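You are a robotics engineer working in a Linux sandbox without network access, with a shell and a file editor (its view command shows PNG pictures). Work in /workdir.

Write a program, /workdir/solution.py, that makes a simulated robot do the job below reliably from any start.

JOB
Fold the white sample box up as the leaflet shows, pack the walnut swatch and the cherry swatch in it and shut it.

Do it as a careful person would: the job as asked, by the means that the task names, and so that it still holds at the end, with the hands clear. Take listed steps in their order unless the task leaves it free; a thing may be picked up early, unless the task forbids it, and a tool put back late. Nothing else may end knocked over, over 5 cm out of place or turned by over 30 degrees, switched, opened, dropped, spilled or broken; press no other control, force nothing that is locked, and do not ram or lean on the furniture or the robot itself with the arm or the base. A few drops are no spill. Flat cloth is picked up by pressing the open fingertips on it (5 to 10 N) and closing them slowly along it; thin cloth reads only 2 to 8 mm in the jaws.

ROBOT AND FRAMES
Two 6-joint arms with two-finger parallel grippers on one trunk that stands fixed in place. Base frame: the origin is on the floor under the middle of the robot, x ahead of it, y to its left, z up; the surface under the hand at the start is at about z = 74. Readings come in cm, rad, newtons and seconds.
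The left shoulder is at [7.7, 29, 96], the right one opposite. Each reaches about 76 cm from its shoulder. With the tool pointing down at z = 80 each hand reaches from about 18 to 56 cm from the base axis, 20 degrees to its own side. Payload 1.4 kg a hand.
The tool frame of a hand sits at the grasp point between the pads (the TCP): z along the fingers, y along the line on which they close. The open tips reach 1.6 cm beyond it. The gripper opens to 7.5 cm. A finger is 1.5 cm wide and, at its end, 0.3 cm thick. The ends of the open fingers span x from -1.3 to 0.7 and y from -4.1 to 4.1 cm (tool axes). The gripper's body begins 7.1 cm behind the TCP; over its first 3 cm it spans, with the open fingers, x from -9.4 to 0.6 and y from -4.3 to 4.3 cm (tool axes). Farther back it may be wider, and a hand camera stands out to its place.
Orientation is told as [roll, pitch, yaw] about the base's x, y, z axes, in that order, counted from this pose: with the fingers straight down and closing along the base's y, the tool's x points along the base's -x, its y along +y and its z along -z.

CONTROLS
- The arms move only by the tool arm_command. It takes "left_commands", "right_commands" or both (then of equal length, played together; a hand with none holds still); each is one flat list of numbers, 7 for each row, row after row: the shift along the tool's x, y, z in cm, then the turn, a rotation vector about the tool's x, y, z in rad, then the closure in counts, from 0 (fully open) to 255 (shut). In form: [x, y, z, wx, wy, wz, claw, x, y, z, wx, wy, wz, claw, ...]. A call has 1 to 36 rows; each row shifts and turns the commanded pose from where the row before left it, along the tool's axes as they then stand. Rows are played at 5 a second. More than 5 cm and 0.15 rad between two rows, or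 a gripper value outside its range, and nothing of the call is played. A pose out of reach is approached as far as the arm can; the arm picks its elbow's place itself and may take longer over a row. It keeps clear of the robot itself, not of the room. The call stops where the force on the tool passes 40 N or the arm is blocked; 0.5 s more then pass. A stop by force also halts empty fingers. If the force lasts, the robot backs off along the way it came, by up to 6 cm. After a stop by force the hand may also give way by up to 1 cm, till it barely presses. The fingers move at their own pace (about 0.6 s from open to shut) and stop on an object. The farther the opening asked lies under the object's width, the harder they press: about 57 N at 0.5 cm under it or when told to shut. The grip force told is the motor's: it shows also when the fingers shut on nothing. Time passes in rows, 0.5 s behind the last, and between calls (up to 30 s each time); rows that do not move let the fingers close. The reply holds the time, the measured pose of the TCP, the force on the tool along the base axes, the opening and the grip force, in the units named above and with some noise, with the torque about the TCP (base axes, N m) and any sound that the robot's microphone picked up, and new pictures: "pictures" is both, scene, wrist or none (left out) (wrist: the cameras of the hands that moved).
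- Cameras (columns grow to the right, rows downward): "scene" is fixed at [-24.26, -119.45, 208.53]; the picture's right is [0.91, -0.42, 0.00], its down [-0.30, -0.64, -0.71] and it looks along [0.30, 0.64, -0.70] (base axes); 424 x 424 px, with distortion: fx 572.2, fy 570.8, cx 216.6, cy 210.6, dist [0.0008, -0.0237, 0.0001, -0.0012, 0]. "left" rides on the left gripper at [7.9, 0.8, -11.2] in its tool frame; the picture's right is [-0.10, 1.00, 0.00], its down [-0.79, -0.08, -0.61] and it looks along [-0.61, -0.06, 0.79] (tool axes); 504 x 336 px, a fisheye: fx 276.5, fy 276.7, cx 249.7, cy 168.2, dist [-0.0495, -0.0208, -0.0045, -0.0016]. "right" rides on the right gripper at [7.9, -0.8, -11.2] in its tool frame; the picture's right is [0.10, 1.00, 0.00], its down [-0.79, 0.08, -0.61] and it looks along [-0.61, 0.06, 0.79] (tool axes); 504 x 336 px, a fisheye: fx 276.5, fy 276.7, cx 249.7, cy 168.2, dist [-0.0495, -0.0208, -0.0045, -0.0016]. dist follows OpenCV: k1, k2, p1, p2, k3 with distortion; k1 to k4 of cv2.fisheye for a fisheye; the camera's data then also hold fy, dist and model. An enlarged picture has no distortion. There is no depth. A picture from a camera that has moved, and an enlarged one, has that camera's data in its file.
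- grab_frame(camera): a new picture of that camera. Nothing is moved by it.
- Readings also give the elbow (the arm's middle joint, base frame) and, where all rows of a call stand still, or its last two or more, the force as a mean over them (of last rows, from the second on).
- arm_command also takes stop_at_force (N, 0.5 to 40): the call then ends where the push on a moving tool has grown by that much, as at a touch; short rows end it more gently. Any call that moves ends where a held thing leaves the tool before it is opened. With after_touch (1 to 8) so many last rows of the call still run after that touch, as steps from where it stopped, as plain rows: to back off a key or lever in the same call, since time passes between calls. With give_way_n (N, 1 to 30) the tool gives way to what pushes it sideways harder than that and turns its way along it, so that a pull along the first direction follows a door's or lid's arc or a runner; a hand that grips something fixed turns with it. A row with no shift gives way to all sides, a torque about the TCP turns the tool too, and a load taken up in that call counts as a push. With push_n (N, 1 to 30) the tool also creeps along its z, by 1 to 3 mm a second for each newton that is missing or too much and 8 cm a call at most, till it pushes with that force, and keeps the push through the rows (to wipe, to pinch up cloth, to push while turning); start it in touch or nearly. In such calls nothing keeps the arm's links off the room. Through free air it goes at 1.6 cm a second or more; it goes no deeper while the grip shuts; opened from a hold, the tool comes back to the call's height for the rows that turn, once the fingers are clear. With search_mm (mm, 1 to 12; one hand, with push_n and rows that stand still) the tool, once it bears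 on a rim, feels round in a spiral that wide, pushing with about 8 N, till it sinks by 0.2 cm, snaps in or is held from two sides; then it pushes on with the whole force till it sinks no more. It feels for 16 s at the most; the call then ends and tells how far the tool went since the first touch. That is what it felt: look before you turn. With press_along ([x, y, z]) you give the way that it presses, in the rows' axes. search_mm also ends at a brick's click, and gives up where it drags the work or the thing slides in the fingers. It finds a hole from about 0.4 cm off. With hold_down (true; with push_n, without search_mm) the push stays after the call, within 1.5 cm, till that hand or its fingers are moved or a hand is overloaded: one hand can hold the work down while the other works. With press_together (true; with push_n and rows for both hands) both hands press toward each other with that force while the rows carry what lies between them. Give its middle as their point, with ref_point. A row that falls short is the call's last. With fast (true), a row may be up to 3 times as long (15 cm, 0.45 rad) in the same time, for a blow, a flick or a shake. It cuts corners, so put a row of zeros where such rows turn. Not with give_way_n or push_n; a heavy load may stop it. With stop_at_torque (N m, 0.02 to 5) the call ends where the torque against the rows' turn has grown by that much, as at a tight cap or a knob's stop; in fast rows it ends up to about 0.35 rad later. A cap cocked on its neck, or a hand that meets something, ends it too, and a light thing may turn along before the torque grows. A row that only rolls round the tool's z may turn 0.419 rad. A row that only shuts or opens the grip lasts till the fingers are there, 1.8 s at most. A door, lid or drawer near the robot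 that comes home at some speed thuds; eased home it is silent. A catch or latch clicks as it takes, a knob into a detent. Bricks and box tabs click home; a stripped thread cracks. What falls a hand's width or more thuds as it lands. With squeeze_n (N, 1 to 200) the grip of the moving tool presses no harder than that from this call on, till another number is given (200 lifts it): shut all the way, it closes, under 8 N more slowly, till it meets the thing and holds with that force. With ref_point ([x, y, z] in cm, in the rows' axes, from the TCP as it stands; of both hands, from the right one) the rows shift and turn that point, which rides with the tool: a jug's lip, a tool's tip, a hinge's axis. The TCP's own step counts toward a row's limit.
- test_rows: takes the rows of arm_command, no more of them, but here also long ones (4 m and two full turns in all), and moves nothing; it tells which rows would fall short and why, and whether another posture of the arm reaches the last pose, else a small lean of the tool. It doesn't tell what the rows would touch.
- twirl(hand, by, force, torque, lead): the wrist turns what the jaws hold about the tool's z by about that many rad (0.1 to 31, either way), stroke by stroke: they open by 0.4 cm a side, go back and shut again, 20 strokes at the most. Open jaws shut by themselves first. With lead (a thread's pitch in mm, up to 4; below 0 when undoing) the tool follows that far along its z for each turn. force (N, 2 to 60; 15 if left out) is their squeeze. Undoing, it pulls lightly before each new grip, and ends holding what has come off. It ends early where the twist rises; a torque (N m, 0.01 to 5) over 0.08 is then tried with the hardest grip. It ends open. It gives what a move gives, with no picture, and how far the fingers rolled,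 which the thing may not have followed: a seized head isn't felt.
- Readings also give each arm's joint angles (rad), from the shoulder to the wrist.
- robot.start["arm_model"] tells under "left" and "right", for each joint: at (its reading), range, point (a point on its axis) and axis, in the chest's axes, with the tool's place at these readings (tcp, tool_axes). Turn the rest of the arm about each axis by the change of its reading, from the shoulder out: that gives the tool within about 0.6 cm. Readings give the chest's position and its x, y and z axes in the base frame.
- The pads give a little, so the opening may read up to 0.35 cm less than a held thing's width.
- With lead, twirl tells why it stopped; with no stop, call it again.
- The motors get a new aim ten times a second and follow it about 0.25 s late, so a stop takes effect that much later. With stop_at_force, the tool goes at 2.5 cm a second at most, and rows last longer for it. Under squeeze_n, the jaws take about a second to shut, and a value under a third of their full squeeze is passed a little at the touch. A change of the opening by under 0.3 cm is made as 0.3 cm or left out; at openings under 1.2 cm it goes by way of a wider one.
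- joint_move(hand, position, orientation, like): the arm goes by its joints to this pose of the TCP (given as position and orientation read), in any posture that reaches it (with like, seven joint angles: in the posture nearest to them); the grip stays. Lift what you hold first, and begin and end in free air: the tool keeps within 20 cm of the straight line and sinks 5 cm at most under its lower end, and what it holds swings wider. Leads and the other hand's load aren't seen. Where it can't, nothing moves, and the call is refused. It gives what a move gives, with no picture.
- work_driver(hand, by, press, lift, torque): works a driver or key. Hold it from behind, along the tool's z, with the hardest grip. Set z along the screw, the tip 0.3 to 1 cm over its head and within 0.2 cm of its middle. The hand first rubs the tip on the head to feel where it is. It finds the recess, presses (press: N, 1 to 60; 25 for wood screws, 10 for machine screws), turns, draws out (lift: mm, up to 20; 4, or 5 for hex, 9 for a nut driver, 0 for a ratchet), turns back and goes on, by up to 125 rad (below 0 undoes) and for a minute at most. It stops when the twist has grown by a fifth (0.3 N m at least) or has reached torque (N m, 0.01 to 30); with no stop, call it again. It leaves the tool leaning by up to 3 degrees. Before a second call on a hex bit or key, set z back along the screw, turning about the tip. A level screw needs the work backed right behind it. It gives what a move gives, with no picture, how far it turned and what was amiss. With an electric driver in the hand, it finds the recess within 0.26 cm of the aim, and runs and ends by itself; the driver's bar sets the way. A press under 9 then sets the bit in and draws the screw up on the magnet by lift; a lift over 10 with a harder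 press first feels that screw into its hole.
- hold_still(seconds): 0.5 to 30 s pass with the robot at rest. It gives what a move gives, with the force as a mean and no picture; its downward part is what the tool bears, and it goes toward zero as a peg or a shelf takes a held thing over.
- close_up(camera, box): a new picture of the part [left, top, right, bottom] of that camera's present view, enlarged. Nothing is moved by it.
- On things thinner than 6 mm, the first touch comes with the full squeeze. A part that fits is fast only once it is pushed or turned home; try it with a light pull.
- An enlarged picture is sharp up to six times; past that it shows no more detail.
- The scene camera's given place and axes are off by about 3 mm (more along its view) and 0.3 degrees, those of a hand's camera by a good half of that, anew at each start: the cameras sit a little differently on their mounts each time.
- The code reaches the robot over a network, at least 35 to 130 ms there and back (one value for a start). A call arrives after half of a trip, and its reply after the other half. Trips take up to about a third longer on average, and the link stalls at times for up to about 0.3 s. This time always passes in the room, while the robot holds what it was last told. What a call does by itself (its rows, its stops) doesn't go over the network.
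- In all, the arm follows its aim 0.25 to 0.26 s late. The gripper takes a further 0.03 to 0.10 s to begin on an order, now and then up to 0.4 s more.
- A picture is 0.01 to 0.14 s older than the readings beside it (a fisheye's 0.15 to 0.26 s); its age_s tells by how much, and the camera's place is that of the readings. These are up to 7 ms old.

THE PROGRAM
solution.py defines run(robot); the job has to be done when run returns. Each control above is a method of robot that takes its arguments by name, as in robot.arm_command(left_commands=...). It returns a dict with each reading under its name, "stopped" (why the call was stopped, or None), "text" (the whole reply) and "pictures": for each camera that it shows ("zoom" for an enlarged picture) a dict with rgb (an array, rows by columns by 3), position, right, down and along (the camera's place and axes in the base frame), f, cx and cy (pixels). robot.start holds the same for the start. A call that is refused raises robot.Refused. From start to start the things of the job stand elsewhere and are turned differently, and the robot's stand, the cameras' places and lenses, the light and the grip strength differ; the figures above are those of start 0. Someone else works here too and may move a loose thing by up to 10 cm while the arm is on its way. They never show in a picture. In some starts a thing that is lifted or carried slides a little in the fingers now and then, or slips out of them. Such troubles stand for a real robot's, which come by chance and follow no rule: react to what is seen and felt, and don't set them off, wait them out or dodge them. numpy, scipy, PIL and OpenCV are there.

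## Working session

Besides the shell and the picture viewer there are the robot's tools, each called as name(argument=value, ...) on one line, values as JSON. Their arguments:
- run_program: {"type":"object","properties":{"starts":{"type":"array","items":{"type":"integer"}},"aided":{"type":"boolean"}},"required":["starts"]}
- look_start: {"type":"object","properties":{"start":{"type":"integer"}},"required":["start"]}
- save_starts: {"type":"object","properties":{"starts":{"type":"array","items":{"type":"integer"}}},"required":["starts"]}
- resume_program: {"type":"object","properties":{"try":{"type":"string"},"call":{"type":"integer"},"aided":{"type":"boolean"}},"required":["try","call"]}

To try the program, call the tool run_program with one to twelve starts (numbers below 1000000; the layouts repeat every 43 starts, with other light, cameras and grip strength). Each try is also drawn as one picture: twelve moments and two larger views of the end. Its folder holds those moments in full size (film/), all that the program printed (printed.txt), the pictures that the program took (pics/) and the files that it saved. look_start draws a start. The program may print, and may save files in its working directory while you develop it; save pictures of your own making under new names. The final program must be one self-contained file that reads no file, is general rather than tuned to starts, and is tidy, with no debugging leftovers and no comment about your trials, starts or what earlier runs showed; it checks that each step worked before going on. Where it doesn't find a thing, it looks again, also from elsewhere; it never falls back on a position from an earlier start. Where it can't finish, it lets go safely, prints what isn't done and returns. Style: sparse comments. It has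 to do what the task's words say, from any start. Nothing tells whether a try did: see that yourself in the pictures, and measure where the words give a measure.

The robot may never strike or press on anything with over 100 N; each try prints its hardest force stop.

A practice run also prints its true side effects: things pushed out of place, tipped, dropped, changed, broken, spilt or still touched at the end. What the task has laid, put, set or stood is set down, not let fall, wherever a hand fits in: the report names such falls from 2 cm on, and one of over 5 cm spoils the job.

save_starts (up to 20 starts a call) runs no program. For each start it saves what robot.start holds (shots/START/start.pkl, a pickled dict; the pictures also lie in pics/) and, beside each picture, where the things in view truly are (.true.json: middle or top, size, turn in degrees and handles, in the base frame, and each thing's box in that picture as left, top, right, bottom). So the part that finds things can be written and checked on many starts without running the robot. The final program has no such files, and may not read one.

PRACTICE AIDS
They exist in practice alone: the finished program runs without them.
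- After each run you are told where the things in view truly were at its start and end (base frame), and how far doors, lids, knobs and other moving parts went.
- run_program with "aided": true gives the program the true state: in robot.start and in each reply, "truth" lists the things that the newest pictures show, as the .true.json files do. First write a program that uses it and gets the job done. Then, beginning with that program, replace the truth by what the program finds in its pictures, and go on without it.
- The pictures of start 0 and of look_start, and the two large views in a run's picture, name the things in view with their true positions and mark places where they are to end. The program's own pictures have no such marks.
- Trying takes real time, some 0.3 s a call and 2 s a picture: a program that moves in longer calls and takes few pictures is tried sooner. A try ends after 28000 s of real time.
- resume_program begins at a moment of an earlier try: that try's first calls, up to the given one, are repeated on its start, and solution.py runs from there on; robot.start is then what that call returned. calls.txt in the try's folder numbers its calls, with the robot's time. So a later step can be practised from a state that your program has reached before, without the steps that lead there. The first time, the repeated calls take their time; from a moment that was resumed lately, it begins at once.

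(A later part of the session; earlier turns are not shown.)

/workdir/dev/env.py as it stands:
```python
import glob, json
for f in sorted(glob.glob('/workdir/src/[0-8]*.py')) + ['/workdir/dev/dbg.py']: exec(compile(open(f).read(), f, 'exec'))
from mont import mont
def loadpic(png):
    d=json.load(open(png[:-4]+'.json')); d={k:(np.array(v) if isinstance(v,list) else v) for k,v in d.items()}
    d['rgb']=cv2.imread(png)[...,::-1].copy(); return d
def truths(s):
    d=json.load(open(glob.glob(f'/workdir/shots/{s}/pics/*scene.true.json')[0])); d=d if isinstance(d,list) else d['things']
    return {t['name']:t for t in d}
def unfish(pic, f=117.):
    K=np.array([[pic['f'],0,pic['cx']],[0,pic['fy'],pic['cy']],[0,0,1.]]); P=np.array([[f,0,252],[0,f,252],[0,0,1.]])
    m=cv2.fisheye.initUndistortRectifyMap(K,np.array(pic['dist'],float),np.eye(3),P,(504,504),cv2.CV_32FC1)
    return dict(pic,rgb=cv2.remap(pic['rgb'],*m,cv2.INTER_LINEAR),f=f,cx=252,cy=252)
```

```bash
cd /workdir && grep -n "def prepare" -A32 old/src_v3/70_hands.py; cat runs/062_start11/log.txt | cut -c1-200 | head -60; ls runs/062_start11 runs/063_start1; cat dev/f1.py dev/f2.py
```

```text
59:    def prepare(self, task, hands=HANDS):
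60-        """Set the holding hand, bring the working one to its first step and look; gives it and its steps."""
61-        plan = self.plan(task, hands=hands)
62-        if plan.merit <= 0:
63-            raise Trouble('out of reach')
64-        arm, other = plan.arm, self.other(plan.arm)
65-        first = task.stroke(self.box.shape(), *plan.option)[0][0]
66-        q = arm.solve(task.steps._make(a[task.options.index(plan.option)] for a in task.steps))[1]
67-        clear = self.room(arm, q, OPEN, self.other_balls(arm)).min() > 0.5
68-        self.let_go(arm, *([] if clear and plan.hold else [other]))
69-        if plan.hold and not other.holding:
70-            self.hold(other, plan.hold)
71-        elif not clear:
72-            self.park(other)
73-        self.reach(arm, first, wait=2)
74-        self.box.may_have_moved(0.3, 1)
75-        self.trace_plan(plan, self.look(arm))
76-        return arm, [step for step, _ in task.stroke(self.box.shape(), *plan.option)]
77-
78-    def slide(self, goal, angle):
79-        """Drag the blank towards a place, with both hands if it is to be turned by an angle as well."""
80-        shape = self.box.shape()
81-        centre, flat = shape.t[0], [name for i, name in enumerate(NAMES) if shape.R[i, 2, 2] > 0.998]
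82-        spots = [(name, u, v) for name, v in (('base', -4), ('base', 0), ('base', 4), ('front', -10.5), ('inner', -15.5),
83-                                              ('lid', 16), ('lid', 23)) for u in (-5, 0, 5) if name in flat]
84-
85-        def rated(arm, way, angle, width, press):
86-            shares = np.linspace(0, 1, 2 + int(max(norm(way) / 4, abs(angle) / 10)))
87-            strokes = []
88-            for (name, u, v), yaw, pitch in product(spots, range(-90, 91, 30), (0, 14, 28, 40)):
89-                arm_of = shape.at(name, u, v, CARD) - centre
90-                path = np.array([centre + f * way + turn(Z, f * angle) @ arm_of for f in shares])
91-                pull = unit(np.gradient(path, axis=0))
(0, -90, 55, True) 1.5 (0, -1, 0) 1.5
#575 stop r [-0.1 -8.8  2. ] w0.00 F[ 0 -1  0] front=89 top=91 inner=88 tuck=53 FS=89 FBE=90 FW=95 NS=90 NFE=90 NBE=89 NW=90 (42.1, -8.4, 74.1, 1.0, 0)
#586 over r [-0.2 -5.4 13.5] w7.49 F[ 1  0 -1] front=89 top=91 inner=88 back=90 lid=63 tuck=53 FS=89 FW=95 NS=90 NFE=90 NBE=90 NW=90 (42.1, -8.9, 74.1, 1.0, 0)
KEEP over call 586
look 0.7168141592920354 [41.47 -9.43] [62, 53, 90]
    r at [ 0.3 -8.2 11. ] lag [-0.3  0.3 -0.6] F [-0.  0. -2.] ff [ 0.  0. -1.] w7.5 lid=64 tuck=53 back=90 (42.1, -8.9, 1.0)
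    r at [ 0.5 -8.   9.5] lag [-0.5 -0.2 -0.6] F [-1.  1. -4.] ff [ 0.  1. -1.] w7.5 lid=66 tuck=55 back=90 (42.1, -8.8, 1.0)
#594 behind l [-0.1  9.8  3.4] w0.00 F[-1  1  0] front=89 top=91 inner=88 back=90 lid=66 tuck=58 FS=89 FBE=90 FW=95 NFE=90 NBE=90 NW=90 (42.1, -8.8, 74.1, 1.0, 0)
    r at [ 0.3 -7.7  8.8] lag [-0.3 -0.4 -0.3] F [-0.  1. -1.] ff [ 0.  2. -1.] w7.5 lid=68 tuck=65 back=89 (42.0, -8.8, 1.0)
    l at [-0.5  8.2  3.8] lag [ 0.5  0.3 -0.3] F [ 0. -0.  0.] ff [ 0. -2.  0.] w0.0 lid=68 tuck=65 back=89 (42.0, -8.8, 1.0)
    r at [ 0.3 -7.5  8.4] lag [-0.3 -0.3 -0.2] F [-1.  2. -2.] ff [-0.  3. -1.] w7.5 lid=68 tuck=73 back=89 (42.0, -8.8, 1.0)
    l at [-0.4  8.2  3.8] lag [ 0.4  0.3 -0.3] F [ 0. -1.  0.] ff [ 0. -3.  0.] w0.0 lid=68 tuck=73 back=89 (42.0, -8.8, 1.0)
    r at [ 0.2 -7.2  7.7] lag [-0.2 -0.2  0.1] F [-1.  2. -1.] ff [-0.  4. -1.] w7.5 lid=69 tuck=84 back=90 (42.0, -8.9, 0.0)
    l at [-0.3  8.2  3.8] lag [ 0.3  0.3 -0.3] F [ 0. -2.  0.] ff [-0. -4.  0.] w0.0 lid=69 tuck=84 back=90 (42.0, -8.9, 0.0)
    r at [ 0.3 -6.7  7.7] lag [-0.3 -0.4 -0.1] F [-1.  3. -1.] ff [-0.  5. -2.] w7.5 lid=69 tuck=96 back=89 (42.0, -8.9, 0.0)
    l at [-0.3  8.1  3.9] lag [ 0.3  0.4 -0.4] F [ 1. -3.  0.] ff [-0. -5.  0.] w0.0 lid=69 tuck=96 back=89 (42.0, -8.9, 0.0)
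    r at [ 0.2 -6.1  7.3] lag [-0.2 -0.6  0. ] F [-1.  4. -1.] ff [ 0.  6. -2.] w7.5 lid=70 tuck=107 back=89 (42.0, -8.9, 0.0)
    l at [-0.3  8.1  3.9] lag [ 0.3  0.4 -0.4] F [ 0. -4.  0.] ff [ 0. -6.  0.] w0.0 lid=70 tuck=107 back=89 (42.0, -8.9, 0.0)
    r at [ 0.2 -5.7  7.3] lag [-0.2 -0.7 -0.1] F [-1.  4. -1.] ff [ 0.  6. -2.] w7.5 lid=70 tuck=114 back=89 (42.0, -8.9, 0.0)
    l at [-0.2  8.1  3.9] lag [ 0.2  0.4 -0.4] F [ 0. -5.  0.] ff [-0. -6.  0.] w0.0 lid=70 tuck=114 back=89 (42.0, -8.9, 0.0)
    r at [ 0.2 -5.8  6.5] lag [-0.2 -0.8 -0.2] F [-1.  4. -2.] ff [-0.  6. -2.] w7.5 lid=73 tuck=116 back=89 (42.0, -8.9, 0.0)
    l at [-0.2  8.1  3.9] lag [ 0.2  0.4 -0.4] F [ 0. -5. -0.] ff [ 0. -6.  0.] w0.0 lid=73 tuck=116 back=89 (42.0, -8.9, 0.0)
    r at [ 0.2 -6.1  4.8] lag [-0.2 -0.7  0.4] F [-0.  4. -2.] ff [ 0.  6. -4.] w7.5 lid=80 tuck=115 back=89 (42.1, -9.0, 0.0)
    l at [-0.1  8.   3.9] lag [ 0.1  0.5 -0.4] F [ 0. -4.  0.] ff [-0. -6.  0.] w0.0 lid=80 tuck=115 back=89 (42.1, -9.0, 0.0)
#603 unloaded r [ 0.2 -3.3  5.4] w7.50 F[0 0 1] front=89 top=91 inner=88 back=88 lid=82 tuck=96 FS=89 FBE=90 FW=95 NFE=90 NBE=89 NW=90 (42.1, -9.0, 74.1, 0.0, 0)
KEEP unloaded call 603
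#604 released r [-0.1 -4.3  5.8] w7.49 F[3 1 0] front=89 top=91 inner=88 back=86 lid=82 tuck=91 FS=89 FBE=89 FW=95 NFE=90 NBE=89 NW=90 (41.9, -9.7, 74.1, 1.0, 0)
#605 up r [-0.5 -4.5 10.6] w7.49 F[-1  0 -1] front=89 top=91 inner=88 back=86 lid=82 tuck=91 FBE=89 FW=95 NS=90 NFE=90 NBE=89 NW=90 (41.9, -9.7, 74.1, 1.0, 0)
KEEP released call 605
    r at [-0.1 -5.   6.9] lag [ 0.1 -0.1  0. ] F [ 0.  0. -3.] ff [-0. -0. -3.] w0.0 lid=85 tuck=91 back=86 (41.9, -9.7, 1.0)
    r at [-0.1 -5.2  5.6] lag [ 0.1 -0.   0.3] F [-0. -0. -2.] ff [-0. -0. -4.] w0.0 lid=89 tuck=89 back=87 (41.9, -9.7, 1.0)
    r at [-0.1 -5.2  5.2] lag [ 0.1 -0.   0.1] F [-0. -0. -2.] ff [-0. -0. -4.] w0.0 lid=92 tuck=88 back=87 (41.9, -9.7, 1.0)
    r at [-0.2 -5.4  4.3] lag [0.2 0.2 0.6] F [ 0. -0. -3.] ff [-0. -0. -6.] w0.0 lid=94 tuck=86 back=89 (41.9, -9.7, 1.0)
    r at [-0.2 -5.5  4.2] lag [0.2 0.2 0.6] F [-0. -0. -6.] ff [ -0.  -0. -10.] w0.0 lid=94 tuck=86 back=89 (41.9, -9.7, 1.0)
KEEP pressed call 611
#612 shut done  front=89 top=91 inner=88 back=88 lid=94 tuck=86 FBE=90 FW=94 NS=90 NFE=90 NBE=89 NW=90 (41.9, -9.7, 74.1, 1.0, 0)
#614 parked  front=89 top=91 inner=88 back=88 lid=94 tuck=86 FS=90 FW=94 NS=90 NFE=90 NBE=89 NW=90 (41.9, -9.7, 74.1, 1.0, 0)
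{'lid': 94.2, 'tuck': 85.6, 'back': 88.2}
{'lid': 94.2, 'tuck': 85.6, 'back': 88.2}
KEEP shut call 616
runs/062_start11:
calls.txt
film
film.png
log.txt
pics
printed.txt
solution.py
state_586.pkl
state_603.pkl
state_605.pkl
state_611.pkl
state_616.pkl

runs/063_start1:
calls.txt
film
film.png
log.txt
pics
printed.txt
solution.py
survey.pkl
exec(open('dev/env.py').read())
class R0: start=pickle.load(open('shots/11/start.pkl','rb'))
c=Planner(R0); S0=Shape(np.eye(3),74*Z,np.zeros(len(NAMES)))
UP={'near side':88,'far side':88}; EA=UP|{e:90 for e in EARS}; FR=EA|{k:90 for k in FRONT}; WI=FR|{w:92 for w in WINGS}|{'tuck':53}
F=S0.folded; t=time.time()
T={}
for n in SIDES:
    o={} if n=='far side' else {'far side':88,'far front ear':-30,'far back ear':-30}
    T['nip '+n]=(F(o),nipping(F(o),n)); T['sweep '+n]=(F(o|{n:15}),sweeping(F(o|{n:15}),n,180))
for n in EARS: S=F(UP|{e:-30 for e in EARS}); T[n]=(S,turning_in(S,n))
T['nip inner']=(F(EA),nipping(F(EA),'inner')); S=F(EA|{'inner':12}); T['raise']=(S,fronting(S,raise_front)); S=F(EA|{'front':47,'top':35,'inner':18}); T['roll']=(S,fronting(S,roll_front))
for n in WINGS+['tuck']:
    o=FR|({} if n=='far wing' else {'far wing':92})
    T['nip '+n]=(F(o),nipping(F(o),n)); T['sweep '+n]=(F(o|{n:15}),sweeping(F(o|{n:15}),n,108 if n=='tuck' else 180))
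T['lift']=(F(WI),lifting(F(WI))); S=F(WI|{'back':14}); T['swing']=(S,swinging(S,False)); S=F(WI|{'back':34}); T['shut']=(S,swinging(S,True))
print('built %.1f s'%(time.time()-t))
xs=np.arange(25,50,2.); ys=np.arange(-22,23,4.); ws=np.arange(-45,91,15)
M={}
for k,(S,task) in T.items():
    t=time.time(); M[k]=np.array([[[c.plan(task,turn(Z,w),np.array([x,y,0.])).merit for w in ws] for y in ys] for x in xs]); print(k,'%.0f ms'%(1000*(time.time()-t)/M[k].size),(M[k]>0.9).sum(),(M[k]>0.3).sum(),'max %.2f'%M[k].max(),flush=True)
pickle.dump(M,open('dev/M.pkl','wb'))
exec(open('dev/env.py').read())
M=pickle.load(open('dev/M.pkl','rb')); G=pickle.load(open('dev/geo.pkl','rb'))
xs=np.arange(25,50,2.); ys=np.arange(-22,23,4.); ws=np.arange(-45,91,15)
def show(name,m):
    print(name, '(y 22..-22; yaw',*ws,')')
    for i in range(len(xs))[::-1]: print(int(xs[i]),'|'.join(''.join('#' if v>0.9 else '+' if v>0.3 else '.' for v in m[i,::-1,k]) for k in range(len(ws))))
both=lambda *k: np.min([M[x] for x in k],0)
show('near side',both('nip near side','sweep near side'))
show('ears',both(*EARS))
show('front',both('raise','roll'))
show('far wing',both('nip far wing','sweep far wing'))
show('near wing',both('nip near wing','sweep near wing'))
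show('end',both('lift','swing','shut'))
```

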